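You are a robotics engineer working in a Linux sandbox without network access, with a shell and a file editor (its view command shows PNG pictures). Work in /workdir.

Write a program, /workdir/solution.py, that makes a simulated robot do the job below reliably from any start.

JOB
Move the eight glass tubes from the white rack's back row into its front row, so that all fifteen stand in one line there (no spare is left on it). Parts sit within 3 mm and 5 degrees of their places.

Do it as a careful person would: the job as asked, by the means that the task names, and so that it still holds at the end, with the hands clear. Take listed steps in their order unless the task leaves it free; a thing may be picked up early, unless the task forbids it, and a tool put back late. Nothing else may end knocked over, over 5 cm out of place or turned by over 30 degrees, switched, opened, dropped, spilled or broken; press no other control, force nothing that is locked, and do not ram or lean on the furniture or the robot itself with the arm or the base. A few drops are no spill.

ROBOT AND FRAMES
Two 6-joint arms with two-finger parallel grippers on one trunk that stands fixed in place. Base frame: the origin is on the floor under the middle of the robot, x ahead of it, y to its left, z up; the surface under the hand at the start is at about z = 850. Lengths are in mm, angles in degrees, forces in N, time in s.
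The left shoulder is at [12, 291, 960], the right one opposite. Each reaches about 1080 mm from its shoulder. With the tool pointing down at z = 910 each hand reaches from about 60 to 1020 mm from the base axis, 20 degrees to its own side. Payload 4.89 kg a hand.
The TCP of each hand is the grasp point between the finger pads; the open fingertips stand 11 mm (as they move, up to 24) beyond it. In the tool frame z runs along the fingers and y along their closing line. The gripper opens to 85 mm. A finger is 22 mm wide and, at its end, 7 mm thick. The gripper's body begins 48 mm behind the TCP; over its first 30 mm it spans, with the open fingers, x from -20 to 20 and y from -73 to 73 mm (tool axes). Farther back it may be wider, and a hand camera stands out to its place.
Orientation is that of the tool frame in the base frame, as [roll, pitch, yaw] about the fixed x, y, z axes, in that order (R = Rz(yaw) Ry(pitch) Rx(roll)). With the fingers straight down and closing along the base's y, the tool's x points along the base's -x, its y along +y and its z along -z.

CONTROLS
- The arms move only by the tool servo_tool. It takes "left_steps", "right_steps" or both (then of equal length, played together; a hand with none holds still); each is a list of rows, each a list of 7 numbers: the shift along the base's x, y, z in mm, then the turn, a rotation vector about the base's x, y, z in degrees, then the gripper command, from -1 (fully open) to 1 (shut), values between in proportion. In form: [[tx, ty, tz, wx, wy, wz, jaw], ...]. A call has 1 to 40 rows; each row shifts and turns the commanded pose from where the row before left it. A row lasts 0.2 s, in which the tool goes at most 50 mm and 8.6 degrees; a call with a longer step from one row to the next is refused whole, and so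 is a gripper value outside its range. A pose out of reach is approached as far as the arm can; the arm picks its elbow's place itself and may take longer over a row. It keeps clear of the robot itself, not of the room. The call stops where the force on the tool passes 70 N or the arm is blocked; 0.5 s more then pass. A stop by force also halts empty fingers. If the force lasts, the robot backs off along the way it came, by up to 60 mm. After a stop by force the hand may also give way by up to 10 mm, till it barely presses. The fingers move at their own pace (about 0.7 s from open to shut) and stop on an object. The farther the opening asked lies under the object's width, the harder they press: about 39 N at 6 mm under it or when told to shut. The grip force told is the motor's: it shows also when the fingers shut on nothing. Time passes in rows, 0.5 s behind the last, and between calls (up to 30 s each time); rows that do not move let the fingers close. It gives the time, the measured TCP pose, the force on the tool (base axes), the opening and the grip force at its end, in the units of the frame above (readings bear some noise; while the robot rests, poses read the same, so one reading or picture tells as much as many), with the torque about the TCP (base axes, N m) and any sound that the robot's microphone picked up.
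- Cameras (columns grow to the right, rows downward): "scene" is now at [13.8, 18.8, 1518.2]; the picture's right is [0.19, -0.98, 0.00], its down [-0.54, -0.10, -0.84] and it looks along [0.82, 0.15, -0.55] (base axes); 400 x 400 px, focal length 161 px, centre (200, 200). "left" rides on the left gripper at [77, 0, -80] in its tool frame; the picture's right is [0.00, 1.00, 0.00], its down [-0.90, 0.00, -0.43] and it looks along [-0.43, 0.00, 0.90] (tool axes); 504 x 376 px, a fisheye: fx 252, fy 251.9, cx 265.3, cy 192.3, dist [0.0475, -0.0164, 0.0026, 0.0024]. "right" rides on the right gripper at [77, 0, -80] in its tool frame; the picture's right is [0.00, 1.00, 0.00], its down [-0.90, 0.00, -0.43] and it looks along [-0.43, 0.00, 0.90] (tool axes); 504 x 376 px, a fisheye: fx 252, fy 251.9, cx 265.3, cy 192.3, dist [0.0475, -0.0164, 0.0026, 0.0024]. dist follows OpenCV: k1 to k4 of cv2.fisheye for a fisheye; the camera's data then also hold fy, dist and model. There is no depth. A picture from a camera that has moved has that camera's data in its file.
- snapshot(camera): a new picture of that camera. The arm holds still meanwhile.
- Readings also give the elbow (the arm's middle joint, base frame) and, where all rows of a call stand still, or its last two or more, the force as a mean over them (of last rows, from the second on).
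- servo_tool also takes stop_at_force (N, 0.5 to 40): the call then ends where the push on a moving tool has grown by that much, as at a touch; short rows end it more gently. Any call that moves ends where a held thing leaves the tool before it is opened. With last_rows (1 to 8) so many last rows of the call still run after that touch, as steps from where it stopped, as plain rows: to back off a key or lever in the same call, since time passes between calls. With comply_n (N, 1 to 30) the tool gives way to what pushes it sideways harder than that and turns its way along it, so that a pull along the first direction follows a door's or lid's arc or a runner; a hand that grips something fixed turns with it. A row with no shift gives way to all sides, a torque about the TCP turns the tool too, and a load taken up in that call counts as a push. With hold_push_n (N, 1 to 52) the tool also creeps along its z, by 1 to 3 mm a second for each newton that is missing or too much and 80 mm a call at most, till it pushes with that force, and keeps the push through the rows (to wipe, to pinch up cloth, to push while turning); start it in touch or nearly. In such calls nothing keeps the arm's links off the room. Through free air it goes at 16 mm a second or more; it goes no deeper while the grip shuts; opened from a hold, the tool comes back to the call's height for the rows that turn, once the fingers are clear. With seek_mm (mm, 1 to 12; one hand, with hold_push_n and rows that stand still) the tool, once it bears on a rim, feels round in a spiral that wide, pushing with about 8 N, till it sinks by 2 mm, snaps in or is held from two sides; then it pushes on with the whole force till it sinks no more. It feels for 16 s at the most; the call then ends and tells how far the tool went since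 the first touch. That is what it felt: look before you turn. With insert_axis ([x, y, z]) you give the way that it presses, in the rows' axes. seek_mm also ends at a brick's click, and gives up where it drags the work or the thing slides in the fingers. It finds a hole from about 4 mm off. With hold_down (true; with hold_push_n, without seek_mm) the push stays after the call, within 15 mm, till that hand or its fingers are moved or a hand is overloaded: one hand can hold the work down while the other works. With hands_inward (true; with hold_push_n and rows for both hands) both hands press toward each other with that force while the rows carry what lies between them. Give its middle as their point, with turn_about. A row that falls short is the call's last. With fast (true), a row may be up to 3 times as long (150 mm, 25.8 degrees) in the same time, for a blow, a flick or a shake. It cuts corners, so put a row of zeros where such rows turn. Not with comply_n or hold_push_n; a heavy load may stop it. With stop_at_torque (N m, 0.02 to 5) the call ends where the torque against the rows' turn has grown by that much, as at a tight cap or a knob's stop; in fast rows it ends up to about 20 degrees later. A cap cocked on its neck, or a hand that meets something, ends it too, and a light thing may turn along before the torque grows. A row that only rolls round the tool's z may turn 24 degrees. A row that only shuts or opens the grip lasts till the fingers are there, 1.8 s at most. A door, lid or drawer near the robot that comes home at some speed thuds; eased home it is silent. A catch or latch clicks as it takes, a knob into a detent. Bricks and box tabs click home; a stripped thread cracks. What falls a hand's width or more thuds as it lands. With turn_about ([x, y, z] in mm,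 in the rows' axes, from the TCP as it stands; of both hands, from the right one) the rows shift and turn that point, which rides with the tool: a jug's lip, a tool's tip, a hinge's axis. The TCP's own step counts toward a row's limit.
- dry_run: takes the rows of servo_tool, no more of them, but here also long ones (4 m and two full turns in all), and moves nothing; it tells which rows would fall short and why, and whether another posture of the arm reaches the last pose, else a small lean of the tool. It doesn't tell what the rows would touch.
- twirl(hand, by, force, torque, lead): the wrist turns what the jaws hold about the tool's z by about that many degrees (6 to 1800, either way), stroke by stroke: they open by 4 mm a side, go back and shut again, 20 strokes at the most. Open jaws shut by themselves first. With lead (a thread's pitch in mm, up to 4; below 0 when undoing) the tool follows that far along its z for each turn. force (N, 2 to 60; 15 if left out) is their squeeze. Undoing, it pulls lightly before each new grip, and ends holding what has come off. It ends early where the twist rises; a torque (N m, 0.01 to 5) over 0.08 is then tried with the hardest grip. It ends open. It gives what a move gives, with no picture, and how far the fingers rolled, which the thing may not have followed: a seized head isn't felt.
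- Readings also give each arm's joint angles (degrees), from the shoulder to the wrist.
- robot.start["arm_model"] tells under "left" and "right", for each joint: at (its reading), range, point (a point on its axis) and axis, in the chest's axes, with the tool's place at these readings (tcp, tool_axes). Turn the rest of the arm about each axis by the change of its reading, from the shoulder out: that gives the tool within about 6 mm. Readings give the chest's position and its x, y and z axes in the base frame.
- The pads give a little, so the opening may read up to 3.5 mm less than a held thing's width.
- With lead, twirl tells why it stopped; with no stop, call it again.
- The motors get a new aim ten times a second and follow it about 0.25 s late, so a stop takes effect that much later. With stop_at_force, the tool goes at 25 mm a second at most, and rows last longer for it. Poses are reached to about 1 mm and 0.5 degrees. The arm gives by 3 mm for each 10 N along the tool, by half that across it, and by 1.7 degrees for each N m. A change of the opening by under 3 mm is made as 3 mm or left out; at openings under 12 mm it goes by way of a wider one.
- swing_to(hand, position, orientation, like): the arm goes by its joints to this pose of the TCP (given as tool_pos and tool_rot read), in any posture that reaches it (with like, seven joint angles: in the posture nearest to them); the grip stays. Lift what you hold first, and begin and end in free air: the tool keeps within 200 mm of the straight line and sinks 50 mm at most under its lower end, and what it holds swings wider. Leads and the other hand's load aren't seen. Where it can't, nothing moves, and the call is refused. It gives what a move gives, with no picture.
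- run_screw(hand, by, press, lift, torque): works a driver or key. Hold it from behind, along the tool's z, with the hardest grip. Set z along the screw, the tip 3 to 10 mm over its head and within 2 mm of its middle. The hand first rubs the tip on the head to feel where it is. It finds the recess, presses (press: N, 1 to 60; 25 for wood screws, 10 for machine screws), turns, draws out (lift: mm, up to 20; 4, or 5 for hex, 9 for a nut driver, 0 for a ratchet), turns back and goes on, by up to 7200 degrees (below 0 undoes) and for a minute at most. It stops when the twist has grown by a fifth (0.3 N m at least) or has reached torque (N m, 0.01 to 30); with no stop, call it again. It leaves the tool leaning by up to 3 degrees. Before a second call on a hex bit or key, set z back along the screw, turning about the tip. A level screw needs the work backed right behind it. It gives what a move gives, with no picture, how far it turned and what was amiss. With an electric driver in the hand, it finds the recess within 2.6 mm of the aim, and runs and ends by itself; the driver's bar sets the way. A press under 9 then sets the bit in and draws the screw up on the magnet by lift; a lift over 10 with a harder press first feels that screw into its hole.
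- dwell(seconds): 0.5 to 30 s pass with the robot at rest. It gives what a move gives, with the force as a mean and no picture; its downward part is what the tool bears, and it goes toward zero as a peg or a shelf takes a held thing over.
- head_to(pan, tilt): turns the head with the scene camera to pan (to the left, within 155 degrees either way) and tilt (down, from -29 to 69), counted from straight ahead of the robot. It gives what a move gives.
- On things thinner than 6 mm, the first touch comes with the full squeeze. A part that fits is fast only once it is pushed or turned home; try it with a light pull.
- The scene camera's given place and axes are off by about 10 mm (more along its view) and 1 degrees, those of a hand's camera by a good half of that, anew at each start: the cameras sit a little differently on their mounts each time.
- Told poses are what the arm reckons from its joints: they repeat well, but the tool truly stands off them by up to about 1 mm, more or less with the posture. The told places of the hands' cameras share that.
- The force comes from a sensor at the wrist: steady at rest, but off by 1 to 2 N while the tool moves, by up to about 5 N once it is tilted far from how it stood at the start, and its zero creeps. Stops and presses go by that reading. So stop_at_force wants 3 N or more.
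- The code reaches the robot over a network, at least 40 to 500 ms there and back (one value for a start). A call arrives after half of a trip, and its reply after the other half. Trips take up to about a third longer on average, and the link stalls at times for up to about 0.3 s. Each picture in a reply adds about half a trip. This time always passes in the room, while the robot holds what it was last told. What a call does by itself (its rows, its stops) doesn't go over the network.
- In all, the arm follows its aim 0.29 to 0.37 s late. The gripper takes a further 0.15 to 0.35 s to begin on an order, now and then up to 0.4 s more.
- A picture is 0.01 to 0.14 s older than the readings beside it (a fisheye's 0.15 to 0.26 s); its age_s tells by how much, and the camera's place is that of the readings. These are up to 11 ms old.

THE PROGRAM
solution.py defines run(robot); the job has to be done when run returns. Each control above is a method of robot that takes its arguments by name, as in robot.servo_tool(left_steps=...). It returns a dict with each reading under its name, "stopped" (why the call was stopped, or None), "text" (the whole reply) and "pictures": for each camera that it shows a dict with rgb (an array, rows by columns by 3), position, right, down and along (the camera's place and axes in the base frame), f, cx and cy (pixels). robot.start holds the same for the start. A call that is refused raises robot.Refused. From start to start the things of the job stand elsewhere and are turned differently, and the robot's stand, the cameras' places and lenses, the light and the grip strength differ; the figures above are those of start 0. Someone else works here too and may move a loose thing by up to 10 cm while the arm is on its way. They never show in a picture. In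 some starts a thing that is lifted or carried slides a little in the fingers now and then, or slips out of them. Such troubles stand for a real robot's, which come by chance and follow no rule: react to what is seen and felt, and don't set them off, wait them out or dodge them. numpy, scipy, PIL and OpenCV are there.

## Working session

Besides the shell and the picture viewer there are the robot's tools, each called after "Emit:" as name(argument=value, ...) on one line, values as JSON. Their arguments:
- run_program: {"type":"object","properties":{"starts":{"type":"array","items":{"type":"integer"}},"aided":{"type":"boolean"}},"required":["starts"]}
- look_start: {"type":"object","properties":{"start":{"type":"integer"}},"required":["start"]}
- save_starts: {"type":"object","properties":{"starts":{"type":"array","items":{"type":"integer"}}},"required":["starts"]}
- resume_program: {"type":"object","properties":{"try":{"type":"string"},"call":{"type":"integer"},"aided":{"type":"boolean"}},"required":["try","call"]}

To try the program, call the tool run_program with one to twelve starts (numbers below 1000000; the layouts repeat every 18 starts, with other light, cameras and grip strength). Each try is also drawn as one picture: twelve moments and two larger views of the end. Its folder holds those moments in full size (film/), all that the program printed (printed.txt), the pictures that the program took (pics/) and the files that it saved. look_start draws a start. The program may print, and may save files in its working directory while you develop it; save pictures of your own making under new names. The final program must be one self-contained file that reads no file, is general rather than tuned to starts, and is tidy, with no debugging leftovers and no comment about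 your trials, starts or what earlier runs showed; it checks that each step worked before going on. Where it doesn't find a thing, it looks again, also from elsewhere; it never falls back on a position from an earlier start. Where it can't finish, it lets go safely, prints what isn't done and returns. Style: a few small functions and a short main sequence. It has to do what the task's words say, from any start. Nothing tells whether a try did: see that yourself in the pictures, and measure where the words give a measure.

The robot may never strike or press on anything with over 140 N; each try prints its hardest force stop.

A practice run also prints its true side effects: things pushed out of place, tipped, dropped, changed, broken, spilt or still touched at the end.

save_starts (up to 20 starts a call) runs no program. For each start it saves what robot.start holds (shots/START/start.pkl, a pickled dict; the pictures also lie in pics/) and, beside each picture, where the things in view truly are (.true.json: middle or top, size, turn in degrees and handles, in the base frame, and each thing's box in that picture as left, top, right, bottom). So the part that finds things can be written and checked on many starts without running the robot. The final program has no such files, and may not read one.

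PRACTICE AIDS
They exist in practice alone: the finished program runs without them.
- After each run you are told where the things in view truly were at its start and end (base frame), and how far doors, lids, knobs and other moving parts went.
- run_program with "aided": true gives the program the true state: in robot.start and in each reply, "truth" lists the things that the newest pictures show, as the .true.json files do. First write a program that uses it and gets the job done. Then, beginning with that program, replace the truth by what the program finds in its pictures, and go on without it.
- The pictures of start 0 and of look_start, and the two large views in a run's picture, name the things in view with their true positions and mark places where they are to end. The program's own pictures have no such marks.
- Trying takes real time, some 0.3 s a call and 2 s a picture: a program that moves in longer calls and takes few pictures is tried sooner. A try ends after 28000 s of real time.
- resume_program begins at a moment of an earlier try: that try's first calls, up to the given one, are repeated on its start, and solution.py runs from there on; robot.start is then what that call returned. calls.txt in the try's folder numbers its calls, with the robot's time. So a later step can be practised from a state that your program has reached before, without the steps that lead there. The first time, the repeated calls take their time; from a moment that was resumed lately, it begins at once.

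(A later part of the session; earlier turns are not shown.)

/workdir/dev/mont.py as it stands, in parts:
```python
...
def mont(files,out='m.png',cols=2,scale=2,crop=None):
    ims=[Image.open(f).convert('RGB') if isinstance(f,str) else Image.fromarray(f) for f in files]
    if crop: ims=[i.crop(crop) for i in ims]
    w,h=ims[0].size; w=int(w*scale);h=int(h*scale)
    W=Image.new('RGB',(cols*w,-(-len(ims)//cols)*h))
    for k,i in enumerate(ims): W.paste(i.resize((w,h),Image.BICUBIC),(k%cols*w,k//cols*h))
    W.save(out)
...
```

Emit:
run_program(starts=[11,12,14,17,9,2], aided=true)

```text
start 11: the program ran to its end; ended at 48 s after 42 calls; force stops 0; side effects: none; picture: runs/006_start11/film.png
truly, at the start (base frame, mm): glass test tube middle [847.0, 56.0, 937.0], turned -90.0 degrees; glass test tube middle [847.0, 41.0, 937.0], turned -90.0 degrees; glass test tube middle [782.0, -65.0, 937.0], turned -90.0 degrees; glass test tube middle [782.0, -81.0, 937.0], turned -90.0 degrees; glass test tube middle [782.0, -96.0, 937.0], turned -90.0 degrees; glass test tube middle [782.0, -111.0, 937.0], turned -90.0 degrees; glass test tube middle [782.0, -126.0, 937.0], turned -90.0 degrees; glass test tube middle [782.0, -142.0, 937.0], turned -90.0 degrees; glass test tube middle [782.0, -156.0, 937.0], turned -90.0 degrees; glass test tube middle [875.0, 483.0, 905.0], turned -95.0 degrees; blank tube middle [841.0, 382.0, 905.0], turned -95.0 degrees; tube stopper middle [848.0, 461.0, 957.0], turned -95.0 degrees; sample tube middle [846.0, 434.0, 905.0], turned -95.0 degrees; tube stopper middle [851.0, 487.0, 957.0], turned -95.0 degrees; sample tube middle [848.0, 460.0, 905.0], turned -95.0 degrees
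truly, at the end (base frame, mm): glass test tube middle [847.0, 56.0, 937.0], turned -90.0 degrees; glass test tube middle [847.0, 41.0, 937.0], turned -90.0 degrees; glass test tube middle [847.0, 26.0, 937.0], turned -90.0 degrees; glass test tube middle [847.0, 11.0, 937.0], turned -90.0 degrees; glass test tube middle [847.0, -4.0, 937.0], turned -90.0 degrees; glass test tube middle [847.0, -20.0, 937.0], turned -90.0 degrees; glass test tube middle [847.0, -35.0, 937.0], turned -90.0 degrees; glass test tube middle [847.0, -50.0, 937.0], turned -90.0 degrees; glass test tube middle [782.0, -65.0, 937.0], turned -90.0 degrees; glass test tube middle [782.0, -81.0, 937.0], turned -90.0 degrees; glass test tube middle [782.0, -96.0, 937.0], turned -90.0 degrees; glass test tube middle [782.0, -111.0, 937.0], turned -90.0 degrees; glass test tube middle [782.0, -126.0, 937.0], turned -90.0 degrees; glass test tube middle [782.0, -142.0, 937.0], turned -90.0 degrees; glass test tube middle [782.0, -156.0, 937.0], turned -90.0 degrees; glass test tube middle [875.0, 483.0, 905.0], turned -95.0 degrees
front [ 779.   -10.  1057.3]
front2 [ 777.2   31.2 1045. ]
side [ 814.8    6.4 1050.6]
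side2 [ 814.5   52.5 1053. ]
(0, 0, 0) 18.8 [814.9, -20.2, 1033.4] [-179.9, 24.8, 90.1] [-0.7, 1.1, 0.2]
(0.3, 0, 0) 19.8 [814.9, -20.2, 1033.4] [-179.9, 24.8, 90.1] [-0.9, 1.0, 0.4]
(0.3, 0, 0) 20.8 [814.9, -20.2, 1033.4] [-179.9, 24.8, 90.1] [-0.9, 1.1, 0.3]
(0.3, 0, 0) 21.9 [815.9, -20.2, 1033.2] [-179.9, 24.8, 90.1] [-0.7, 0.8, -0.6]
(-0.3, 0, 0) 22.9 [815.9, -20.2, 1033.3] [-179.9, 24.8, 90.1] [-0.8, 1.0, -0.6]
(-0.3, 0, 0) 23.9 [814.8, -20.4, 1033.1] [-179.9, 24.8, 90.1] [-1.2, 1.0, 0.0]
(-0.3, 0, 0) 24.9 [814.8, -20.3, 1033.1] [-179.9, 24.8, 90.1] [-1.2, 1.0, 0.1]
(0, 0.3, 0) 25.9 [814.8, -20.3, 1033.1] [-179.9, 24.8, 90.1] [-1.1, 1.1, 0.0]
(0, 0.3, 0) 26.9 [814.8, -19.2, 1033.3] [-179.9, 24.8, 90.1] [-0.7, 0.7, -0.1]
(0, 0.3, 0) 28.0 [814.8, -19.3, 1033.2] [-179.9, 24.8, 90.1] [-0.5, 0.6, -0.3]
(0, -0.3, 0) 29.0 [814.8, -19.3, 1033.2] [-179.9, 24.8, 90.1] [-0.6, 0.5, -0.2]
(0, -0.3, 0) 29.9 [814.8, -19.3, 1033.2] [-179.9, 24.8, 90.1] [-0.6, 0.4, -0.2]
(0, -0.3, 0) 31.0 [814.7, -20.6, 1033.1] [-179.9, 24.8, 90.1] [-0.6, 0.5, 0.3]
(0, 0, -5) 32.1 [814.8, -20.6, 1028.0] [-179.9, 24.8, 90.1] [-0.3, 0.2, 0.8]
(0, 0, 5) 33.1 [814.6, -20.4, 1033.0] [-179.9, 24.8, 90.1] [-0.3, 0.3, 0.6]
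(-30, 0, 0) 34.1 [785.0, -20.1, 1033.0] [180.0, 24.9, 90.1] [0.3, 0.7, -0.3]
(0, 0, 0) 35.1 [784.8, -20.4, 1033.0] [-179.9, 24.8, 90.1] [-0.3, 0.1, 0.2]
(30, 0, 0) 36.1 [814.0, -20.6, 1032.8] [-179.8, 24.8, 90.1] [-0.9, 0.7, 0.0]
(0, 0, 0) 37.1 [814.4, -19.9, 1032.9] [-179.9, 24.8, 90.1] [-0.4, 0.5, -0.2]
(0, 0, 0) 38.1 [814.4, -19.9, 1032.9] [-179.9, 24.8, 90.1] [-0.6, 0.4, -0.1]

start 12: the program ran to its end; ended at 27 s after 22 calls; force stops 0; side effects: none; picture: runs/006_start12/film.png
truly, at the start (base frame, mm): glass test tube middle [747.0, 56.0, 937.0], turned -90.0 degrees; glass test tube middle [747.0, 41.0, 937.0], turned -90.0 degrees; glass test tube middle [747.0, 26.0, 937.0], turned -90.0 degrees; glass test tube middle [747.0, 11.0, 937.0], turned -90.0 degrees; glass test tube middle [747.0, -20.0, 937.0], turned -90.0 degrees; glass test tube middle [747.0, -35.0, 937.0], turned -90.0 degrees; glass test tube middle [747.0, -50.0, 937.0], turned -90.0 degrees; glass test tube middle [682.0, -65.0, 937.0], turned -90.0 degrees; glass test tube middle [682.0, -81.0, 937.0], turned -90.0 degrees; glass test tube middle [682.0, -96.0, 937.0], turned -90.0 degrees; glass test tube middle [682.0, -111.0, 937.0], turned -90.0 degrees; glass test tube middle [682.0, -126.0, 937.0], turned -90.0 degrees; glass test tube middle [682.0, -142.0, 937.0], turned -90.0 degrees; glass test tube middle [682.0, -156.0, 937.0], turned -90.0 degrees; glass test tube middle [746.0, 367.0, 905.0], turned -62.0 degrees; tube stopper middle [712.0, 379.0, 957.0], turned -62.0 degrees
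truly, at the end (base frame, mm): glass test tube middle [747.0, 56.0, 937.0], turned -90.0 degrees; glass test tube middle [747.0, 41.0, 937.0], turned -90.0 degrees; glass test tube middle [747.0, 26.0, 937.0], turned -90.0 degrees; glass test tube middle [747.0, 11.0, 937.0], turned -90.0 degrees; glass test tube middle [747.0, -4.0, 937.0], turned -90.0 degrees; glass test tube middle [747.0, -20.0, 937.0], turned -90.0 degrees; glass test tube middle [747.0, -35.0, 937.0], turned -90.0 degrees; glass test tube middle [747.0, -50.0, 937.0], turned -90.0 degrees; glass test tube middle [682.0, -65.0, 937.0], turned -90.0 degrees; glass test tube middle [682.0, -81.0, 937.0], turned -90.0 degrees; glass test tube middle [682.0, -96.0, 937.0], turned -90.0 degrees; glass test tube middle [682.0, -111.0, 937.0], turned -90.0 degrees; glass test tube middle [682.0, -126.0, 937.0], turned -90.0 degrees; glass test tube middle [682.0, -142.0, 937.0], turned -90.0 degrees; glass test tube middle [682.0, -156.0, 937.0], turned -90.0 degrees; glass test tube middle [722.0, 413.0, 905.0], turned -62.0 degrees
front [ 678.2   -9.9 1057.5]
front2 [ 678.2   31.3 1044.3]
side [ 714.1    7.  1050.7]
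side2 [ 714.2   52.7 1053.2]

start 14: the program ran to its end; ended at 24 s after 22 calls; force stops 0; side effects: none; picture: runs/006_start14/film.png
truly, at the start (base frame, mm): glass test tube middle [747.0, 106.0, 937.0], turned -90.0 degrees; glass test tube middle [747.0, 91.0, 937.0], turned -90.0 degrees; glass test tube middle [747.0, 76.0, 937.0], turned -90.0 degrees; glass test tube middle [747.0, 61.0, 937.0], turned -90.0 degrees; glass test tube middle [747.0, 46.0, 937.0], turned -90.0 degrees; glass test tube middle [747.0, 30.0, 937.0], turned -90.0 degrees; glass test tube middle [682.0, -15.0, 937.0], turned -90.0 degrees; glass test tube middle [682.0, -31.0, 937.0], turned -90.0 degrees; glass test tube middle [682.0, -46.0, 937.0], turned -90.0 degrees; glass test tube middle [682.0, -61.0, 937.0], turned -90.0 degrees; glass test tube middle [682.0, -76.0, 937.0], turned -90.0 degrees; glass test tube middle [682.0, -92.0, 937.0], turned -90.0 degrees; glass test tube middle [682.0, -106.0, 937.0], turned -90.0 degrees; glass test tube middle [754.0, 446.0, 905.0], turned -88.0 degrees; glass test tube middle [756.0, 393.0, 905.0], turned -88.0 degrees; tube stopper middle [730.0, 420.0, 957.0], turned -88.0 degrees
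truly, at the end (base frame, mm): glass test tube middle [747.0, 106.0, 937.0], turned -90.0 degrees; glass test tube middle [747.0, 91.0, 937.0], turned -90.0 degrees; glass test tube middle [747.0, 76.0, 937.0], turned -90.0 degrees; glass test tube middle [747.0, 61.0, 937.0], turned -90.0 degrees; glass test tube middle [747.0, 46.0, 937.0], turned -90.0 degrees; glass test tube middle [747.0, 30.0, 937.0], turned -90.0 degrees; glass test tube middle [747.0, 15.0, 937.0], turned -90.0 degrees; glass test tube middle [747.0, 0.0, 937.0], turned -90.0 degrees; glass test tube middle [682.0, -15.0, 937.0], turned -90.0 degrees; glass test tube middle [682.0, -31.0, 937.0], turned -90.0 degrees; glass test tube middle [682.0, -46.0, 937.0], turned -90.0 degrees; glass test tube middle [682.0, -61.0, 937.0], turned -90.0 degrees; glass test tube middle [682.0, -76.0, 937.0], turned -90.0 degrees; glass test tube middle [682.0, -92.0, 937.0], turned -90.0 degrees; glass test tube middle [682.0, -106.0, 937.0], turned -90.0 degrees; glass test tube middle [754.0, 446.0, 905.0], turned -88.0 degrees
front [ 678.2   40.4 1057.5]
front2 [ 677.2   81.3 1044.5]
side [ 714.8   56.3 1050.8]
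side2 [ 715.   103.3 1053. ]

start 17: the program ran to its end; ended at 23 s after 22 calls; force stops 0; side effects: none; picture: runs/006_start17/film.png
truly, at the start (base frame, mm): glass test tube middle [747.0, -70.0, 937.0], turned -90.0 degrees; glass test tube middle [747.0, -85.0, 937.0], turned -90.0 degrees; glass test tube middle [747.0, -100.0, 937.0], turned -90.0 degrees; glass test tube middle [682.0, -115.0, 937.0], turned -90.0 degrees; glass test tube middle [682.0, -130.0, 937.0], turned -90.0 degrees; glass test tube middle [682.0, -145.0, 937.0], turned -90.0 degrees; glass test tube middle [682.0, -161.0, 937.0], turned -90.0 degrees; glass test tube middle [682.0, -176.0, 937.0], turned -90.0 degrees; glass test tube middle [682.0, -191.0, 937.0], turned -90.0 degrees; glass test tube middle [683.0, -206.0, 937.0], turned -90.0 degrees; glass test tube middle [698.0, 320.0, 905.0], turned -82.0 degrees; glass test tube middle [705.0, 269.0, 905.0], turned -82.0 degrees; tube stopper middle [676.0, 292.0, 957.0], turned -82.0 degrees; tube stopper middle [673.0, 318.0, 957.0], turned -82.0 degrees; tube stopper middle [669.0, 344.0, 957.0], turned -82.0 degrees; blank tube middle [687.0, 214.0, 905.0], turned -82.0 degrees
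truly, at the end (base frame, mm): glass test tube middle [747.0, 7.0, 937.0], turned -90.0 degrees; glass test tube middle [747.0, -9.0, 937.0], turned -90.0 degrees; glass test tube middle [747.0, -24.0, 937.0], turned -90.0 degrees; glass test tube middle [747.0, -39.0, 937.0], turned -90.0 degrees; glass test tube middle [747.0, -54.0, 937.0], turned -90.0 degrees; glass test tube middle [747.0, -70.0, 937.0], turned -90.0 degrees; glass test tube middle [747.0, -85.0, 937.0], turned -90.0 degrees; glass test tube middle [747.0, -100.0, 937.0], turned -90.0 degrees; glass test tube middle [682.0, -115.0, 937.0], turned -90.0 degrees; glass test tube middle [682.0, -130.0, 937.0], turned -90.0 degrees; glass test tube middle [682.0, -145.0, 937.0], turned -90.0 degrees; glass test tube middle [682.0, -161.0, 937.0], turned -90.0 degrees; glass test tube middle [682.0, -176.0, 937.0], turned -90.0 degrees; glass test tube middle [682.0, -191.0, 937.0], turned -90.0 degrees; glass test tube middle [683.0, -206.0, 937.0], turned -90.0 degrees; glass test tube middle [698.0, 320.0, 905.0], turned -82.0 degrees
front [ 679.1  -58.  1057.4]
front2 [ 677.7  -18.2 1044.9]
side [ 714.5  -42.8 1050.5]
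side2 [ 714.4    3.9 1052.9]

start 9: the program ran to its end; ended at 26 s after 22 calls; force stops 0; side effects: none; picture: runs/006_start9/film.png
truly, at the start (base frame, mm): glass test tube middle [847.0, 206.0, 937.0], turned -90.0 degrees; glass test tube middle [847.0, 191.0, 937.0], turned -90.0 degrees; glass test tube middle [847.0, 176.0, 937.0], turned -90.0 degrees; glass test tube middle [847.0, 161.0, 937.0], turned -90.0 degrees; glass test tube middle [847.0, 146.0, 937.0], turned -90.0 degrees; glass test tube middle [847.0, 130.0, 937.0], turned -90.0 degrees; glass test tube middle [847.0, 115.0, 937.0], turned -90.0 degrees; glass test tube middle [847.0, 100.0, 937.0], turned -90.0 degrees; glass test tube middle [782.0, 69.0, 937.0], turned -90.0 degrees; glass test tube middle [782.0, 54.0, 937.0], turned -90.0 degrees; glass test tube middle [782.0, 39.0, 937.0], turned -90.0 degrees; glass test tube middle [782.0, 24.0, 937.0], turned -90.0 degrees; glass test tube middle [782.0, 8.0, 937.0], turned -90.0 degrees; glass test tube middle [783.0, -6.0, 937.0], turned -90.0 degrees
truly, at the end (base frame, mm): glass test tube middle [847.0, 206.0, 937.0], turned -90.0 degrees; glass test tube middle [847.0, 191.0, 937.0], turned -90.0 degrees; glass test tube middle [847.0, 176.0, 937.0], turned -90.0 degrees; glass test tube middle [847.0, 161.0, 937.0], turned -90.0 degrees; glass test tube middle [847.0, 146.0, 937.0], turned -90.0 degrees; glass test tube middle [847.0, 130.0, 937.0], turned -90.0 degrees; glass test tube middle [847.0, 115.0, 937.0], turned -90.0 degrees; glass test tube middle [847.0, 100.0, 937.0], turned -90.0 degrees; glass test tube middle [782.0, 85.0, 937.0], turned -90.0 degrees; glass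 test tube middle [782.0, 69.0, 937.0], turned -90.0 degrees; glass test tube middle [782.0, 54.0, 937.0], turned -90.0 degrees; glass test tube middle [782.0, 39.0, 937.0], turned -90.0 degrees; glass test tube middle [782.0, 24.0, 937.0], turned -90.0 degrees; glass test tube middle [782.0, 8.0, 937.0], turned -90.0 degrees; glass test tube middle [783.0, -6.0, 937.0], turned -90.0 degrees; glass test tube middle [875.0, 630.0, 905.0], turned -88.0 degrees
front [ 778.7  125.5 1058.1]
front2 [ 777.5  165.8 1044.4]
side [ 813.8  141.  1050.6]
side2 [ 815.1  187.9 1053.6]

start 2: the program ran to its end; ended at 28 s after 22 calls; force stops 0; side effects: none; picture: runs/006_start2/film.png
truly, at the start (base frame, mm): glass test tube middle [847.0, 6.0, 937.0], turned -90.0 degrees; glass test tube middle [847.0, -9.0, 937.0], turned -90.0 degrees; glass test tube middle [847.0, -24.0, 937.0], turned -90.0 degrees; glass test tube middle [847.0, -39.0, 937.0], turned -90.0 degrees; glass test tube middle [847.0, -54.0, 937.0], turned -90.0 degrees; glass test tube middle [847.0, -70.0, 937.0], turned -90.0 degrees; glass test tube middle [847.0, -85.0, 937.0], turned -90.0 degrees; glass test tube middle [782.0, -115.0, 937.0], turned -90.0 degrees; glass test tube middle [782.0, -131.0, 937.0], turned -90.0 degrees; glass test tube middle [782.0, -146.0, 937.0], turned -90.0 degrees; glass test tube middle [782.0, -161.0, 937.0], turned -90.0 degrees; glass test tube middle [782.0, -176.0, 937.0], turned -90.0 degrees; glass test tube middle [782.0, -192.0, 937.0], turned -90.0 degrees; glass test tube middle [782.0, -206.0, 937.0], turned -90.0 degrees; glass test tube middle [846.0, 368.0, 905.0], turned -64.0 degrees; tube stopper middle [812.0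, 381.0, 957.0], turned -64.0 degrees
truly, at the end (base frame, mm): glass test tube middle [847.0, 6.0, 937.0], turned -90.0 degrees; glass test tube middle [847.0, -9.0, 937.0], turned -90.0 degrees; glass test tube middle [847.0, -24.0, 937.0], turned -90.0 degrees; glass test tube middle [847.0, -39.0, 937.0], turned -90.0 degrees; glass test tube middle [847.0, -54.0, 937.0], turned -90.0 degrees; glass test tube middle [847.0, -70.0, 937.0], turned -90.0 degrees; glass test tube middle [847.0, -85.0, 937.0], turned -90.0 degrees; glass test tube middle [847.0, -100.0, 937.0], turned -90.0 degrees; glass test tube middle [782.0, -115.0, 937.0], turned -90.0 degrees; glass test tube middle [782.0, -131.0, 937.0], turned -90.0 degrees; glass test tube middle [782.0, -146.0, 937.0], turned -90.0 degrees; glass test tube middle [782.0, -161.0, 937.0], turned -90.0 degrees; glass test tube middle [782.0, -176.0, 937.0], turned -90.0 degrees; glass test tube middle [782.0, -192.0, 937.0], turned -90.0 degrees; glass test tube middle [782.0, -206.0, 937.0], turned -90.0 degrees; glass test tube middle [823.0, 415.0, 905.0], turned -64.0 degrees
front [ 779.2  -60.1 1058.2]
front2 [ 776.9  -17.9 1044.3]
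side [ 812.8  -42.7 1049.8]
side2 [ 816.2    1.5 1053.5]
```

```bash
cd /workdir; python3 -c "
import sys; sys.path.insert(0,'dev')
from cam import *; from mont import mont
log=pickle.load(open('runs/006_start9/log.pkl','rb'))+pickle.load(open('runs/006_start11/log.pkl','rb'))[:2]
im=lambda i:list(log[i]['pictures'].values())[0]['rgb']
mont([im(i) for i in range(12)],cols=4,scale=1)
"
```

```text
(no output)
```

View /workdir/m.png

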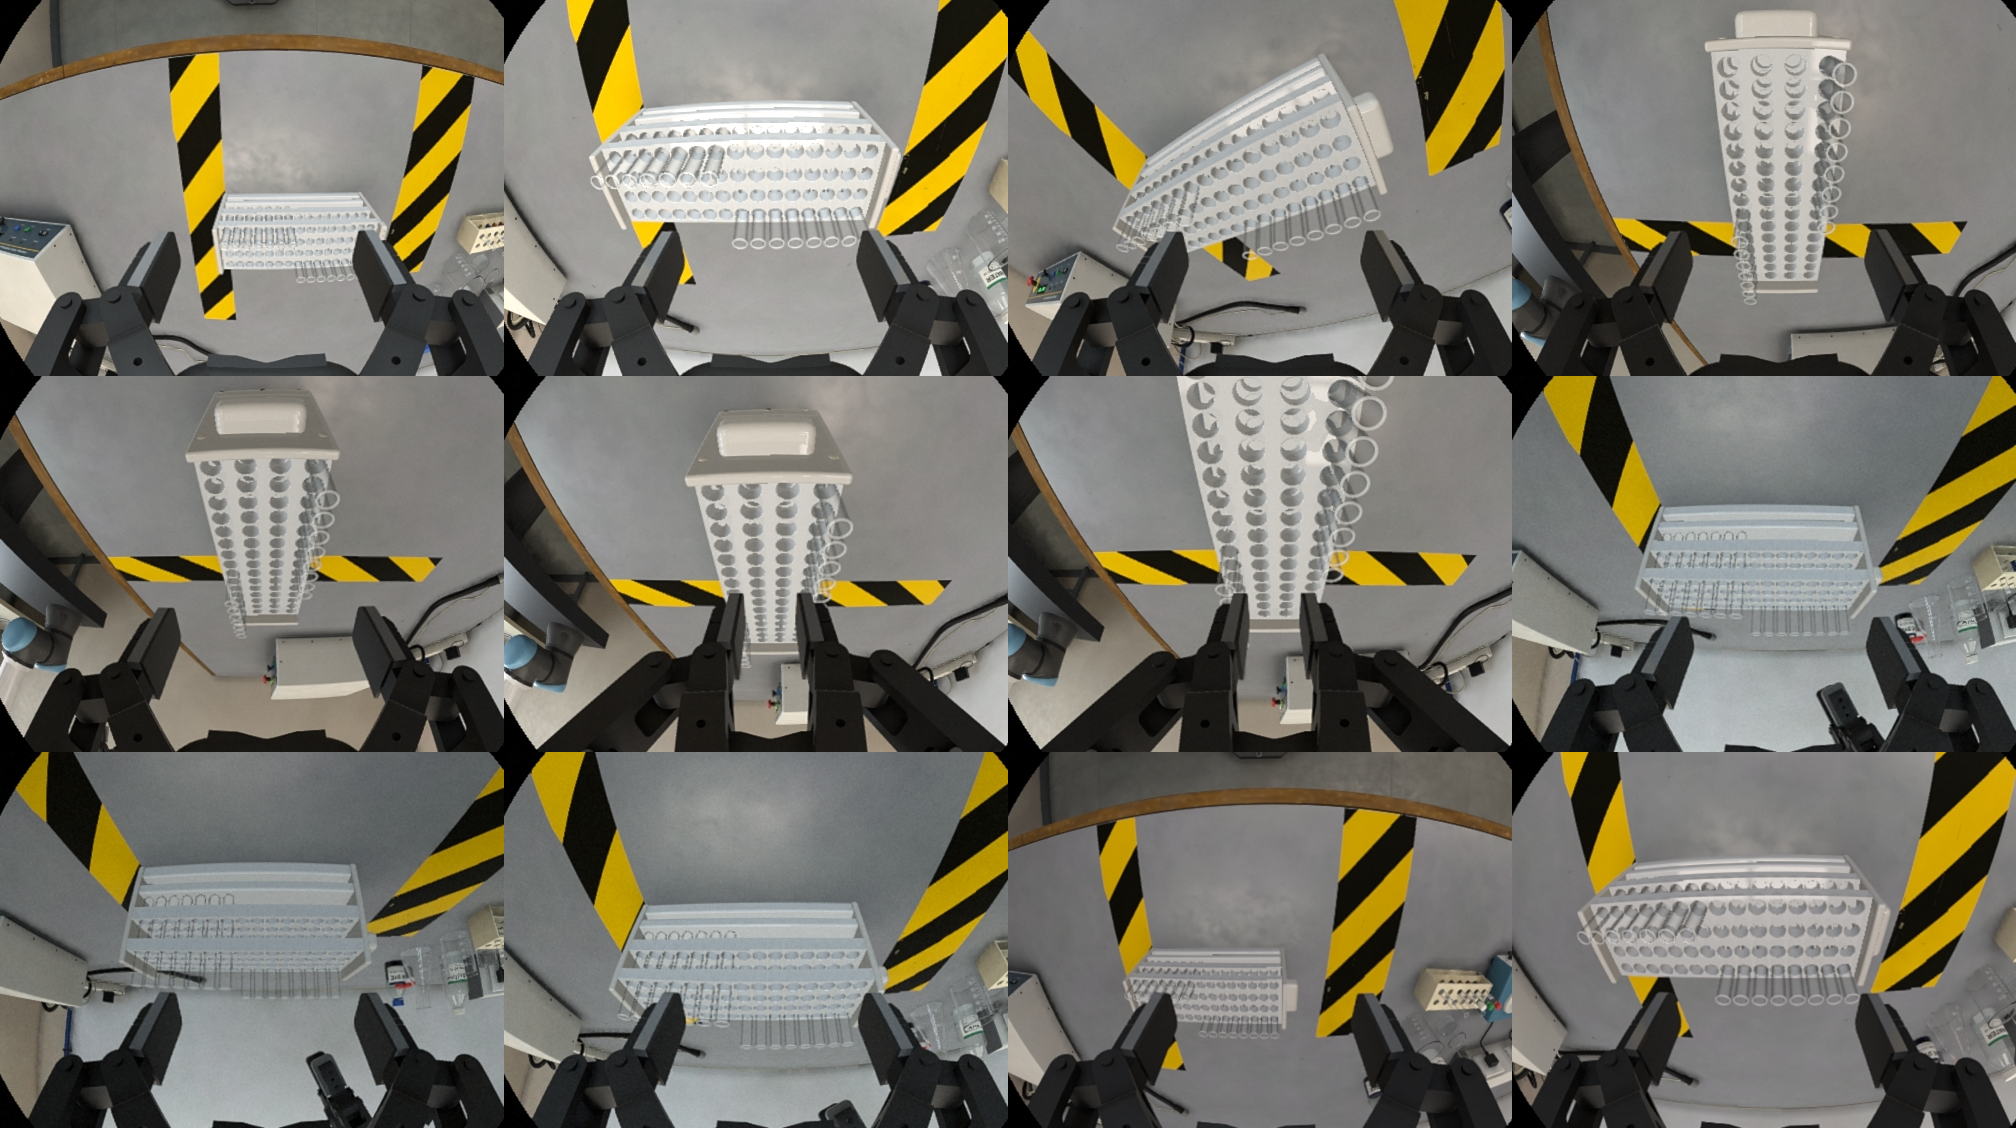

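```bash
cd /workdir; cat > dev/vision.py <<'E'
import cv2
import numpy as np
from scipy.ndimage import map_coordinates
from scipy.optimize import least_squares
from scipy.spatial.transform import Rotation

BENCH = 850.0
PLATE = 103.0
ROWS, COLS = 4, 15
ROW_PITCH, COL_PITCH = 21.66, 15.2
HOLE_R = 6.75
TUBE_R, TUBE_LEN, TUBE_OUT = 6.0, 100.0, 34.5

ANGLES = np.arange(24) * np.pi / 12
SPOKES = np.stack([np.cos(ANGLES), np.sin(ANGLES), 0 * ANGLES], -1)
GRID = np.array([[[(r - 1.5) * ROW_PITCH, (7 - c) * COL_PITCH, 0.0] for c in range(COLS)] for r in range(ROWS)])
HOLES = GRID.reshape(-1, 3)


def turn(axis, degrees):
    return Rotation.from_euler(axis, degrees, degrees=True)


def to_base(rack, points):
    return np.asarray(points, float) @ turn("z", rack[3]).as_matrix().T + rack[:3]


class View:
    def __init__(self, picture, mount):
        self.pic = picture
        self.mount = mount
        self.grey = cv2.GaussianBlur(picture["rgb"].astype(np.float32).mean(2), (0, 0), 0.6)

    def frame(self, mount=None):
        mount = self.mount if mount is None else mount
        axes = np.array([self.pic["right"], self.pic["down"], self.pic["along"]], float).T
        return self.pic["position"] + axes @ mount[:3], axes @ Rotation.from_rotvec(mount[3:], degrees=True).as_matrix()

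    def stretch(self, angle):
        return 1 + sum(k * angle ** (2 * i + 2) for i, k in enumerate(self.pic["dist"]))

    def project(self, points):
        origin, axes = self.frame()
        p = (points - origin) @ axes
        r = np.hypot(p[..., 0], p[..., 1]) + 1e-9
        angle = np.arctan2(r, p[..., 2])
        scale = angle * self.stretch(np.minimum(angle, 1.4)) / r
        return p[..., :2] * scale[..., None] * [self.pic["f"], self.pic["fy"]] + [self.pic["cx"], self.pic["cy"]]

    def sample(self, points):
        px = self.project(points)
        return map_coordinates(self.grey, [px[..., 1], px[..., 0]], order=1, cval=np.nan)


def hole_contrast(view, rack, shifts=np.zeros((1, 3))):
    """(shift, hole): how much brighter than the hole the plate round it is."""
    centres = HOLES[None, :, None] + shifts[:, None, None]
    inner, outer = (view.sample(to_base(rack, centres + r * SPOKES[::2])) for r in (HOLE_R - 1.3, HOLE_R + 0.9))
    step = np.clip((outer - inner) / (outer + inner + 1), -0.06, 0.06) / 0.06
    return np.where(np.minimum(inner, outer) > 60, step, 0).mean(-1)


def plate_template():
    x, y = np.meshgrid(np.arange(-48, 49), np.arange(-122, 123), indexing="ij")
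    gap = np.min([np.hypot(x - h[0], y - h[1]) for h in HOLES], 0)
    plate = np.clip(gap - HOLE_R + 0.5, 0, 1) * (abs(x) <= 41)
    return band(plate.astype(np.float32))


def band(image):
    return cv2.GaussianBlur(image, (0, 0), 1.0) - cv2.GaussianBlur(image, (0, 0), 4.0)


def search_rack(view, centre, size, yaws):
    template, found = plate_template(), []
    x, y = np.meshgrid(np.arange(-size - 48, size + 49), np.arange(-size - 122, size + 123), indexing="ij")
    plane = np.stack([x, y, 0 * x], -1)
    for yaw in yaws:
        frame = np.array([*centre, yaw])
        flat = np.nan_to_num(view.sample(to_base(frame, plane[::1, ::1])))
        detail = np.clip(band(np.log(flat + 10)), -0.08, 0.08)
        score = cv2.matchTemplate(detail, template, cv2.TM_CCORR) / (template ** 2).sum()
        i, j = np.unravel_index(score.argmax(), score.shape)
        found.append((score[i, j], np.array([*to_base(frame, [i - size, j - size, 0]), yaw])))
    return max(found, key=lambda f: f[0])


def hole_edges(view, rack, width):
    radii = HOLE_R + np.linspace(-width, width, 15)
    points = HOLES[:, None, None] + SPOKES[:, None] * radii[:, None]
    level = view.sample(to_base(rack, points))
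    slope = np.nan_to_num((level[..., 2:] - level[..., :-2]) / level.mean(-1, keepdims=True))
    best = slope[..., 1:-1].argmax(-1) + 1
    before, peak, after = (np.take_along_axis(slope, (best + d)[..., None], -1)[..., 0] for d in (-1, 0, 1))
    step = radii[1] - radii[0]
    good = (peak > before) & (peak > after) & (peak > 0.06 * step) & (level.min(-1) > 0.4 * np.nanpercentile(level, 80))
    radius = radii[best + 1] + step * 0.5 * (before - after) / np.minimum(before - 2 * peak + after, -1e-9)
    hole, spoke = np.nonzero(good)
    centre, out = HOLES[hole], SPOKES[spoke]
    pixel = view.project(to_base(rack, centre + out * radius[good][:, None]))
    along = view.project(to_base(rack, centre + out * radius[good][:, None] + 0.1 * np.cross(out, [0, 0, 1]))) - pixel
    normal = along[:, ::-1] * [1, -1] / np.linalg.norm(along, axis=1, keepdims=True)
    return centre, out, pixel, normal, np.minimum(peak[good] / (0.25 * step), 1)


def fit_rack(views, rack, free, widths=(2.2, 1.8, 1.6)):
    mount = views[0].mount
    state = np.r_[rack, mount, 0.0]
    prior = np.r_[rack[:2], BENCH + PLATE, rack[3], np.zeros(7)]
    spread = np.r_[100, 100, 2, 100, 5, 5, 5, 0.5, 0.5, 0.5, 0.1] / 3

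    def misfit(values):
        state[free] = values
        mount[:] = state[4:10]
        parts = [weight * ((view.project(to_base(state[:4], centre + out * (HOLE_R + state[10]))) - pixel) * normal).sum(1)
                 for view, (centre, out, pixel, normal, weight) in zip(views, edges)]
        return np.concatenate(parts + [((state - prior) / spread)[free] * 0.3])

    for width in widths:
        edges = [hole_edges(view, state[:4], width) for view in views]
        result = least_squares(misfit, state[free], loss="soft_l1", f_scale=0.3, x_scale="jac", ftol=1e-5)
        misfit(result.x)
    return state[:4].copy(), state[10], np.median(abs(result.fun)), len(result.fun)
E
cat > dev/t1.py <<'E'
import sys,pickle,glob,time; sys.path.insert(0,'dev')
from vision import *
np.set_printoptions(precision=2,suppress=True,linewidth=200)
for f in sorted(glob.glob('runs/006_*/log.pkl')):
    log=pickle.load(open(f,'rb'))
    T=np.array([t['centre'] for t in log[0]['truth'] if 'glass' in t['name'] and t['centre'][2]>930])
    true=np.array([(T[:8,0].mean()+T[8:,0].mean())/2,T[:,1].mean()]); 
    mount=np.zeros(6)
    V=[View(l['pictures']['left'],mount) for l in log if 'left' in l['pictures']]
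    t=time.time()
    s,r=search_rack(V[0],np.array([750,0,953.]),250,np.arange(-30,31,3.))
    print(f,len(T),true,'search',round(s,3),r,round(time.time()-t,1))
    for v in V:
        s1,r1=search_rack(v,r[:3],40,r[3]+np.arange(-4,4.1,2)); print('    ',round(s1,3),r1-[*true,953,0],hole_contrast(v,r1).mean().round(2))
E
python3 dev/t1.py
```

```text
runs/006_start11/log.pkl 15 [814.5  -50.13] search 0.113 [812. -56. 953.   0.] 1.0
     0.113 [-2.5  -5.87  0.    0.  ] 0.59
     0.155 [-2.5  -5.87  0.    0.  ] 0.86
     0.143 [-5.5  -3.87  0.    0.  ] 0.75
     0.182 [-5.5   2.13  0.    0.  ] 0.83
     0.175 [-6.5   3.13  0.    0.  ] 0.75
     0.149 [-6.5  18.13  0.    0.  ] 0.63
     0.171 [-5.5   2.13  0.    0.  ] 0.77
runs/006_start12/log.pkl 15 [714.5  -50.13] search 0.118 [718. -49. 953.   0.] 1.0
     0.118 [3.5  1.13 0.   0.  ] 0.49
     0.131 [ 4.5  -0.87  0.    0.  ] 0.66
     0.115 [ 3.5  -4.87  0.    0.  ] 0.58
     0.157 [-3.5  -7.87  0.    0.  ] 0.66
     0.184 [ -2.5  -10.87   0.     0.  ] 0.79
     0.153 [-3.5  -9.87  0.    0.  ] 0.65
     0.193 [ -3.5  -10.87   0.     0.  ] 0.79
runs/006_start14/log.pkl 15 [714.5   -0.13] search 0.102 [709. -20. 953.   0.] 1.0
     0.102 [ -5.5  -19.87   0.     0.  ] 0.44
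     0.068 [-6.5  -6.87  0.    0.  ] 0.31
     0.077 [-6.5  -2.87  0.    0.  ] 0.34
     0.136 [-2.5  -0.87  0.    0.  ] 0.56
     0.182 [-2.5   3.13  0.    0.  ] 0.8
     0.137 [-2.5   1.13  0.    0.  ] 0.64
     0.128 [-1.5  17.13  0.    0.  ] 0.51
runs/006_start17/log.pkl 15 [714.57 -99.87] search 0.128 [710. -99. 953.   0.] 0.9
     0.128 [-4.57  0.87  0.    0.  ] 0.54
     0.136 [-3.57 13.87  0.    0.  ] 0.45
     0.112 [-5.57 16.87  0.    0.  ] 0.32
     0.127 [-3.57 18.87  0.    0.  ] 0.46
     0.127 [-3.57 18.87  0.    0.  ] 0.46
     0.111 [-3.57 18.87  0.    0.  ] 0.42
     0.122 [-3.57 16.87  0.    0.  ] 0.35
runs/006_start2/log.pkl 14 [ 810.44 -100.14] search 0.094 [824. -98. 953.   0.] 1.0
     0.094 [13.56  2.14  0.    0.  ] 0.49
     0.144 [15.56 -0.86  0.    0.  ] 0.74
     0.131 [13.56 -6.86  0.    0.  ] 0.73
     0.165 [ 1.56 -8.86  0.    0.  ] 0.74
     0.183 [  1.56 -13.86   0.     0.  ] 0.79
     0.159 [  1.56 -12.86   0.     0.  ] 0.68
     0.193 [  1.56 -11.86   0.     0.  ] 0.83
runs/006_start9/log.pkl 14 [810.52  92.29] search 0.072 [804. 102. 953.   0.] 1.0
     0.072 [-6.52  9.71  0.    0.  ] 0.38
     0.09 [-4.52 23.71  0.    0.  ] 0.39
     0.078 [-4.52 12.71  0.    0.  ] 0.27
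     0.123 [ 3.48 30.71  0.    0.  ] 0.42
     0.118 [ 3.48 31.71  0.    0.  ] 0.41
     0.122 [ 3.48 30.71  0.    0.  ] 0.42
     0.107 [  3.48 -13.29   0.     0.  ] 0.3
```

```bash
cd /workdir; python3 - <<'E'
s=open('dev/vision.py').read()
a=s.index('def search_rack'); b=s.index('def hole_edges')
s=s[:a]+'''TEMPLATE = plate_template()


def search_rack(view, guess, size, yaws=(0,), heights=(0,)):
    x, y = np.meshgrid(np.arange(-size - 48, size + 49), np.arange(-size - 122, size + 123), indexing="ij")
    plane, found = np.stack([x, y, 0 * x], -1), []
    for height in heights:
        for yaw in yaws:
            frame = guess + [0, 0, height, yaw]
            detail = np.clip(band(np.log(np.nan_to_num(view.sample(to_base(frame, plane))) + 10)), -0.08, 0.08)
            score = cv2.matchTemplate(detail, TEMPLATE, cv2.TM_CCORR) / (TEMPLATE ** 2).sum()
            i, j = np.unravel_index(score.argmax(), score.shape)
            found.append((score[i, j], np.r_[to_base(frame, [i - size, j - size, 0]), frame[3]]))
    return max(found, key=lambda f: f[0])


'''+s[b:]
a=s.index('def fit_rack')
s=s[:a]+'''def fit_rack(views, edges, rack, free):
    mount = views[0].mount
    state = np.r_[rack, mount, 0.0]
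    prior = np.r_[rack[:2], BENCH + PLATE, rack[3], np.zeros(7)]
    spread = np.r_[100, 100, 2, 100, 5, 5, 7, 0.6, 0.6, 0.6, 0.1]
    free = list(free)

    def misfit(values):
        state[free] = values
        mount[:] = state[4:10]
        parts = [weight * ((view.project(to_base(state[:4], centre + out * (HOLE_R + state[10]))) - pixel) * normal).sum(1)
                 for view, (centre, out, pixel, normal, weight) in zip(views, edges)]
        error = np.concatenate(parts)
        return np.r_[error / (1 + (error / 0.4) ** 2) ** 0.25, ((state - prior) / spread)[free] * PW]

    result = least_squares(misfit, state[free], x_scale="jac", ftol=1e-5)
    misfit(result.x)
    return state[:4].copy(), state[10], np.median(abs(result.fun)), len(result.fun)
PW=1.0
'''
open('dev/vision.py','w').write(s)
E
cat > dev/t1.py <<'E'
import sys,pickle,glob,time; sys.path.insert(0,'dev')
from vision import *
np.set_printoptions(precision=2,suppress=True,linewidth=200)
for f in sorted(glob.glob('runs/006_*/log.pkl')):
    log=pickle.load(open(f,'rb'))
    T=np.array([t['centre'] for t in log[1]['truth'] if 'glass' in t['name'] and t['centre'][2]>930])
    true=np.array([T[0,0]-32.5,T[0,1]-106.2,953,0]); 
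    mount=np.zeros(6)
    V=[View(l['pictures']['left'],mount) for l in log if 'left' in l['pictures']]
    t=time.time()
    s,r=search_rack(V[0],np.array([750,0,953.,0]),250,np.arange(-30,31,3.),(-8,0,8))
    print(f,len(T),true,'search',round(s,3),r-true,round(time.time()-t,1))
    E=[]; U=[]
    for k,v in enumerate(V[1:]):
        s1,r1=search_rack(v,r,40 if k==0 else 7,(-2,0,2) if k==0 else (0,),np.arange(-16,17,4) if k==0 else (-3,0,3))
        d=r1-r
        if k==0: r=r1
        E.append(hole_edges(v,r1,2.2)); U.append(v)
        r,b,m,n=fit_rack(U,E,r,range(11))
        E=[hole_edges(u,r,1.6) for u in U]
        r,b,m,n=fit_rack(U,E,r,range(11))
        print('    ',round(s1,3),d,'|',r-true,mount,round(b,2),round(m,2),n,hole_contrast(v,r).mean().round(2))
    for v in V:
        r1=r
        for w in (2,1.6): r1,b,m,n=fit_rack([v],[hole_edges(v,r1,w)],r1,[0,1,3])
        print('   single',r1-r,round(m,2),n)
    print(time.time()-t)
E
python3 dev/t1.py
```

```text
runs/006_start11/log.pkl 15 [814.5 -50.2 953.    0. ] search 0.113 [-2.5 -5.8  0.   0. ] 2.9
     0.155 [0. 0. 0. 0.] | [-1.18 -5.12  0.07  0.36] [-0.   -0.26  0.69 -0.36  0.11  0.08] 0.03 0.17 1340 0.88
     0.142 [-3.01  0.98  0.    0.  ] | [-0.11  0.04 -0.14  0.42] [ 4.84  0.21  1.44 -0.42  0.19  0.04] 0.03 0.17 2530 0.77
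     0.19 [0. 0. 0. 0.] | [ 0.04 -0.14 -0.32  0.59] [ 4.19  0.02  1.5  -0.45  0.32 -0.09] 0.01 0.17 3822 0.85
     0.192 [-1.   -0.01  0.    0.  ] | [ 0.02 -0.13 -0.39  0.58] [ 4.14 -0.04  1.54 -0.45  0.34 -0.07] -0.01 0.17 4990 0.84
     0.161 [0. 0. 0. 0.] | [-0.12 -0.19 -0.54  0.33] [ 4.65  0.04  1.67 -0.42  0.18  0.12] -0.03 0.17 5993 0.69
     0.177 [0. 0. 0. 0.] | [-0.05 -0.16 -0.81  0.37] [ 4.64  0.04  2.01 -0.38  0.2   0.09] -0.01 0.18 7210 0.8
   single [0.53 0.48 0.   0.03] 0.11 982
   single [-0.    0.03  0.   -0.  ] 0.16 1336
   single [-0.03 -0.06  0.   -0.01] 0.15 1191
   single [-0.   -0.03  0.    0.01] 0.19 1294
   single [-0.08 -0.2   0.   -0.  ] 0.16 1171
   single [ 0.11 -0.07  0.   -0.  ] 0.17 994
   single [0.02 0.11 0.   0.  ] 0.2 1219
3.6880180835723877
runs/006_start12/log.pkl 15 [714.5 -50.2 953.    0. ] search 0.136 [ 6.5 -1.8 -8.   0. ] 2.9
     0.136 [1. 0. 4. 0.] | [ 8.25 -2.27 -0.15  0.34] [-0.    0.58 -1.46 -0.48 -0.3  -0.23] 0.0 0.15 1319 0.84
     0.126 [-3.98 -4.02  3.    0.  ] | [-1.66 -0.07  0.16  0.25] [ 2.33 -6.99 -7.76 -0.47 -0.33 -0.14] 0.0 0.15 2439 0.72
     0.192 [ 0. -1.  0.  0.] | [-2.33 -0.51 -2.52 -0.  ] [ 2.47 -8.91 -5.83 -0.44 -0.49  0.03] -0.05 0.17 3712 0.86
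     0.195 [-0. -2.  0.  0.] | [-2.07 -0.52  0.47  0.6 ] [ 0.96 -7.02 -8.32 -0.4  -0.12 -0.44] -0.08 0.17 4809 0.82
     0.168 [0. 0. 0. 0.] | [-2.27 -0.59  0.16  0.26] [ 1.71 -6.95 -8.09 -0.35 -0.33 -0.17] -0.09 0.18 5769 0.69
     0.201 [ 0. -1.  0.  0.] | [-2.34 -0.64  0.71  0.24] [ 1.55 -7.01 -8.69 -0.46 -0.29 -0.15] -0.08 0.19 6947 0.83
   single [ 0.6   0.06  0.   -0.02] 0.13 1034
   single [ 0.17 -0.09  0.    0.  ] 0.15 1312
   single [-0.2   0.34  0.    0.03] 0.15 1135
   single [-0.06  0.06  0.   -0.01] 0.2 1266
   single [0.1  0.09 0.   0.07] 0.16 1123
   single [0.22 0.43 0.   0.07] 0.19 961
   single [-0.02 -0.21  0.   -0.02] 0.21 1188
3.7881202697753906
runs/006_start14/log.pkl 15 [714.5  -0.2 953.    0. ] search 0.131 [-8.5 -1.8  8.   0. ] 3.0
     0.131 [-3.  2.  0.  0.] | [-7.53  0.88  0.69 -0.24] [ 0.   -2.6   6.75 -0.39  0.23  0.18] 0.05 0.17 1315 0.81
     0.123 [0.01 2.   0.   0.  ] | [-2.54 -0.29  0.49 -0.53] [-0.75  1.47  9.98 -0.37  0.1   0.43] 0.06 0.17 2490 0.73
     0.194 [-0.02 -2.    0.    0.  ] | [-2.63 -1.17 -1.74 -0.23] [-2.1   0.45 11.74 -0.21  0.24  0.17] 0.03 0.18 3785 0.87
     0.203 [-1.  0.  0.  0.] | [-2.34 -0.85 -1.14  0.52] [-4.19  0.39 10.94 -0.27  0.91 -0.32] 0.01 0.21 4930 0.85
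     0.162 [0. 0. 0. 0.] | [-2.48 -0.92 -1.16  0.3 ] [-3.81  0.33 11.   -0.29  0.78 -0.15] -0.01 0.21 5957 0.74
     0.169 [0. 0. 0. 0.] | [-2.45 -0.93 -1.09  0.35] [-3.82  0.36 10.97 -0.3   0.78 -0.18] 0.0 0.21 7146 0.82
   single [ 0.06 -0.02  0.   -0.02] 0.15 1165
   single [-0.06 -0.04  0.   -0.07] 0.17 1307
   single [0.13 0.07 0.   0.03] 0.16 1168
   single [ 0.2  -0.03  0.   -0.01] 0.21 1298
   single [-0.54  0.16  0.    0.03] 0.18 1202
   single [ 0.06  0.    0.   -0.02] 0.19 1037
   single [ 0.03 -0.01  0.    0.04] 0.21 1198
3.884842872619629
runs/006_start17/log.pkl 15 [714.5 -99.2 953.    0. ] search 0.156 [-0.5 -3.8 -8.   0. ] 3.4
     0.19 [3. 1. 0. 0.] | [ 0.74 -3.38 -0.5   0.24] [ 0.    1.91 -4.86 -0.4  -0.16 -0.13] -0.12 0.19 1349 0.92
     0.176 [-2.   -0.01  0.    0.  ] | [-0.37  0.32 -0.57  0.29] [ 3.44  0.7  -5.66 -0.48 -0.09 -0.16] -0.13 0.18 2496 0.82
     0.196 [ 0.01 -1.    0.    0.  ] | [-0.81 -0.06 -2.37  0.14] [ 3.27 -0.15 -4.38 -0.34 -0.16 -0.06] -0.13 0.19 3764 0.86
     0.194 [0. 0. 0. 0.] | [-0.74 -0.06 -1.66  0.29] [ 2.75  0.17 -5.   -0.36 -0.02 -0.17] -0.15 0.18 4894 0.81
     0.165 [0. 0. 0. 0.] | [-0.79 -0.08 -1.59  0.26] [ 2.78  0.05 -4.99 -0.4  -0.04 -0.14] -0.16 0.18 5806 0.67
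     0.187 [0. 0. 0. 0.] | [-0.9  -0.12 -1.44  0.12] [ 3.13  0.07 -5.11 -0.43 -0.14 -0.03] -0.12 0.19 7008 0.81
   single [-0.29 -0.12  0.    0.16] 0.14 1052
   single [ 0.04 -0.05  0.    0.03] 0.2 1337
   single [-0.03  0.14  0.    0.08] 0.19 1147
   single [-0.02  0.07  0.   -0.05] 0.21 1287
   single [ 0.    0.11  0.   -0.04] 0.18 1140
   single [-0.   -0.05  0.   -0.02] 0.2 920
   single [ 0.01 -0.03  0.   -0.01] 0.19 1199
4.3241941928863525
runs/006_start2/log.pkl 15 [ 814.5 -100.2  953.     0. ] search 0.094 [9.5 2.2 0.  0. ] 3.3
     0.144 [ 2. -3.  0.  0.] | [11.38 -1.24 -0.23  0.56] [-0.01  0.88 -2.24  0.22 -0.07 -0.05] 0.01 0.16 1349 0.87
     0.132 [-3.96 -4.04  3.    0.  ] | [-0.05  1.27  0.13  0.49] [ 2.59 -7.86 -9.55  0.24 -0.09  0.03] 0.01 0.15 2525 0.75
     0.184 [0. 0. 0. 0.] | [0.19 1.29 0.55 0.69] [ 1.96 -7.85 -9.94  0.15  0.07 -0.11] -0.0 0.16 3817 0.85
     0.183 [-0.01  1.    0.    0.  ] | [-0.02  1.26 -0.97  0.24] [ 2.9  -8.9  -8.75  0.1  -0.16  0.25] -0.02 0.16 4953 0.78
     0.158 [0. 0. 0. 0.] | [-0.19  1.18 -0.99 -0.03] [ 3.42 -8.97 -8.72  0.06 -0.3   0.48] -0.03 0.16 5948 0.67
     0.196 [0. 0. 0. 0.] | [ 0.03  1.19 -0.96  0.28] [ 2.38 -8.68 -9.15  0.14 -0.03  0.28] -0.0 0.17 7156 0.84
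   single [ 0.78  0.47  0.   -0.09] 0.09 879
   single [-0.02  0.09  0.   -0.1 ] 0.16 1342
   single [ 0.04 -0.13  0.    0.02] 0.15 1183
   single [-0.04  0.02  0.    0.03] 0.17 1283
   single [-0.07  0.08  0.   -0.  ] 0.16 1153
   single [ 0.2  -0.15  0.    0.09] 0.17 986
   single [0.02 0.02 0.   0.  ] 0.2 1229
4.214914321899414
runs/006_start9/log.pkl 15 [814.5  99.8 953.    0. ] search 0.072 [-10.5   2.2   0.    0. ] 3.3
     0.101 [ 5. -1. -4.  0.] | [-3.36  1.01 -0.31  0.77] [ 0.01  1.17 -2.98 -0.59 -0.03 -0.03] 0.03 0.15 1259 0.73
     0.109 [-0.01  1.    0.    0.  ] | [ 0.29  1.21 -0.53  0.4 ] [ 0.84  4.36 -0.47 -0.51 -0.22  0.29] 0.05 0.15 2375 0.66
     0.182 [ 0.01 -1.    0.    0.  ] | [-0.19  0.86 -2.62  0.16] [ 0.86  2.4   0.95 -0.62 -0.34  0.47] 0.01 0.17 3658 0.84
     0.197 [0. 0. 0. 0.] | [-0.24  0.85 -3.42 -0.03] [ 1.25  1.63  1.56 -0.7  -0.44  0.62] -0.02 0.18 4832 0.85
     0.174 [-1. -1.  0.  0.] | [-0.15  0.92 -3.01  0.36] [ 0.4   1.48  1.28 -0.79 -0.19  0.31] -0.04 0.19 5818 0.73
     0.173 [ 0.01 -1.    0.    0.  ] | [-0.2   0.91 -2.96  0.25] [ 0.63  1.5   1.26 -0.79 -0.26  0.39] -0.03 0.19 6962 0.77
   single [ 0.75 -0.32  0.   -0.03] 0.11 821
   single [-0.   -0.04  0.   -0.  ] 0.14 1260
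   single [0.11 0.08 0.   0.12] 0.15 1125
   single [0.04 0.03 0.   0.  ] 0.21 1279
   single [ 0.05  0.25  0.   -0.01] 0.2 1179
   single [-0.1  -0.18  0.   -0.01] 0.19 1004
   single [-0.03 -0.03  0.   -0.05] 0.22 1133
4.174864768981934
```

```bash
cd /workdir; cat > dev/t2.py <<'E'
import sys,pickle,glob,time; sys.path.insert(0,'dev')
from vision import *; from mont import mont
ims=[]
for f in sorted(glob.glob('runs/006_*/log.pkl')):
    log=pickle.load(open(f,'rb'))
    m=np.max([l['pictures']['left']['rgb'] for l in log[:5]],0)
    m2=np.max([l['pictures']['left']['rgb'] for l in log[5:7]],0)
    ims+= [np.uint8(255*(m/255)**0.6),np.uint8(255*(m2/255)**0.6)]
    st=log[1]['state']; p=log[1]['pictures']['left']
    R=Rotation.from_euler('xyz',st['left_tool_rot'],degrees=True).as_matrix()
    print((p['position']-np.array(st['left_tool_pos']))@R, np.array([p['right'],p['down'],p['along']])@R,p['f'],p['cx'],p['cy'],p['dist'])
mont(ims[:6],cols=2,scale=3,crop=(110,200,420,340))
E
python3 dev/t2.py
```

```text
[ 76.55321085  -0.4        -79.4939992 ] [[ 0.00184866  1.         -0.00141154]
 [-0.9020406   0.0011     -0.43187693]
 [-0.43187693  0.0021      0.9020406 ]] 252.0 265.3 192.3 [ 0.0475 -0.0164  0.0026  0.0024]
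[ 77.43274851   0.72209437 -79.64086914] [[ 4.04556654e-04  1.00000495e+00  1.33792970e-03]
 [-9.02888604e-01  8.64460812e-04 -4.29772582e-01]
 [-4.29767618e-01 -1.08549882e-03  9.02887161e-01]] 252.0 265.3 192.3 [ 0.0475 -0.0164  0.0026  0.0024]
[ 77.65011755  -0.16109381 -79.66262168] [[ 1.89249147e-03  9.99998477e-01  5.24067890e-04]
 [-9.03112564e-01  1.98962953e-03 -4.29493363e-01]
 [-4.29493194e-01  3.56099260e-04  9.03114837e-01]] 252.0 265.3 192.3 [ 0.0475 -0.0164  0.0026  0.0024]
[ 77.39733024   0.460007   -79.36461217] [[-2.72489803e-05  1.00000849e+00  1.15944790e-04]
 [-9.02598676e-01 -2.13847281e-05 -4.30635855e-01]
 [-4.30643937e-01 -1.95924639e-04  9.02599369e-01]] 252.0 265.3 192.3 [ 0.0475 -0.0164  0.0026  0.0024]
[ 76.53382061   0.36281809 -79.59386073] [[ 1.94335974e-04  1.00000714e+00 -3.63546197e-04]
 [-9.03496118e-01 -7.36735478e-06 -4.28609093e-01]
 [-4.28632600e-01  3.10626061e-04  9.03405257e-01]] 252.0 265.3 192.3 [ 0.0475 -0.0164  0.0026  0.0024]
[ 77.04877534   0.81601575 -79.0850829 ] [[ 6.42072567e-05  1.00000720e+00 -3.04119074e-04]
 [-9.03001870e-01 -1.27602529e-05 -4.29633091e-01]
 [-4.29626391e-01  2.06644173e-04  9.03003306e-01]] 252.0 265.3 192.3 [ 0.0475 -0.0164  0.0026  0.0024]
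```

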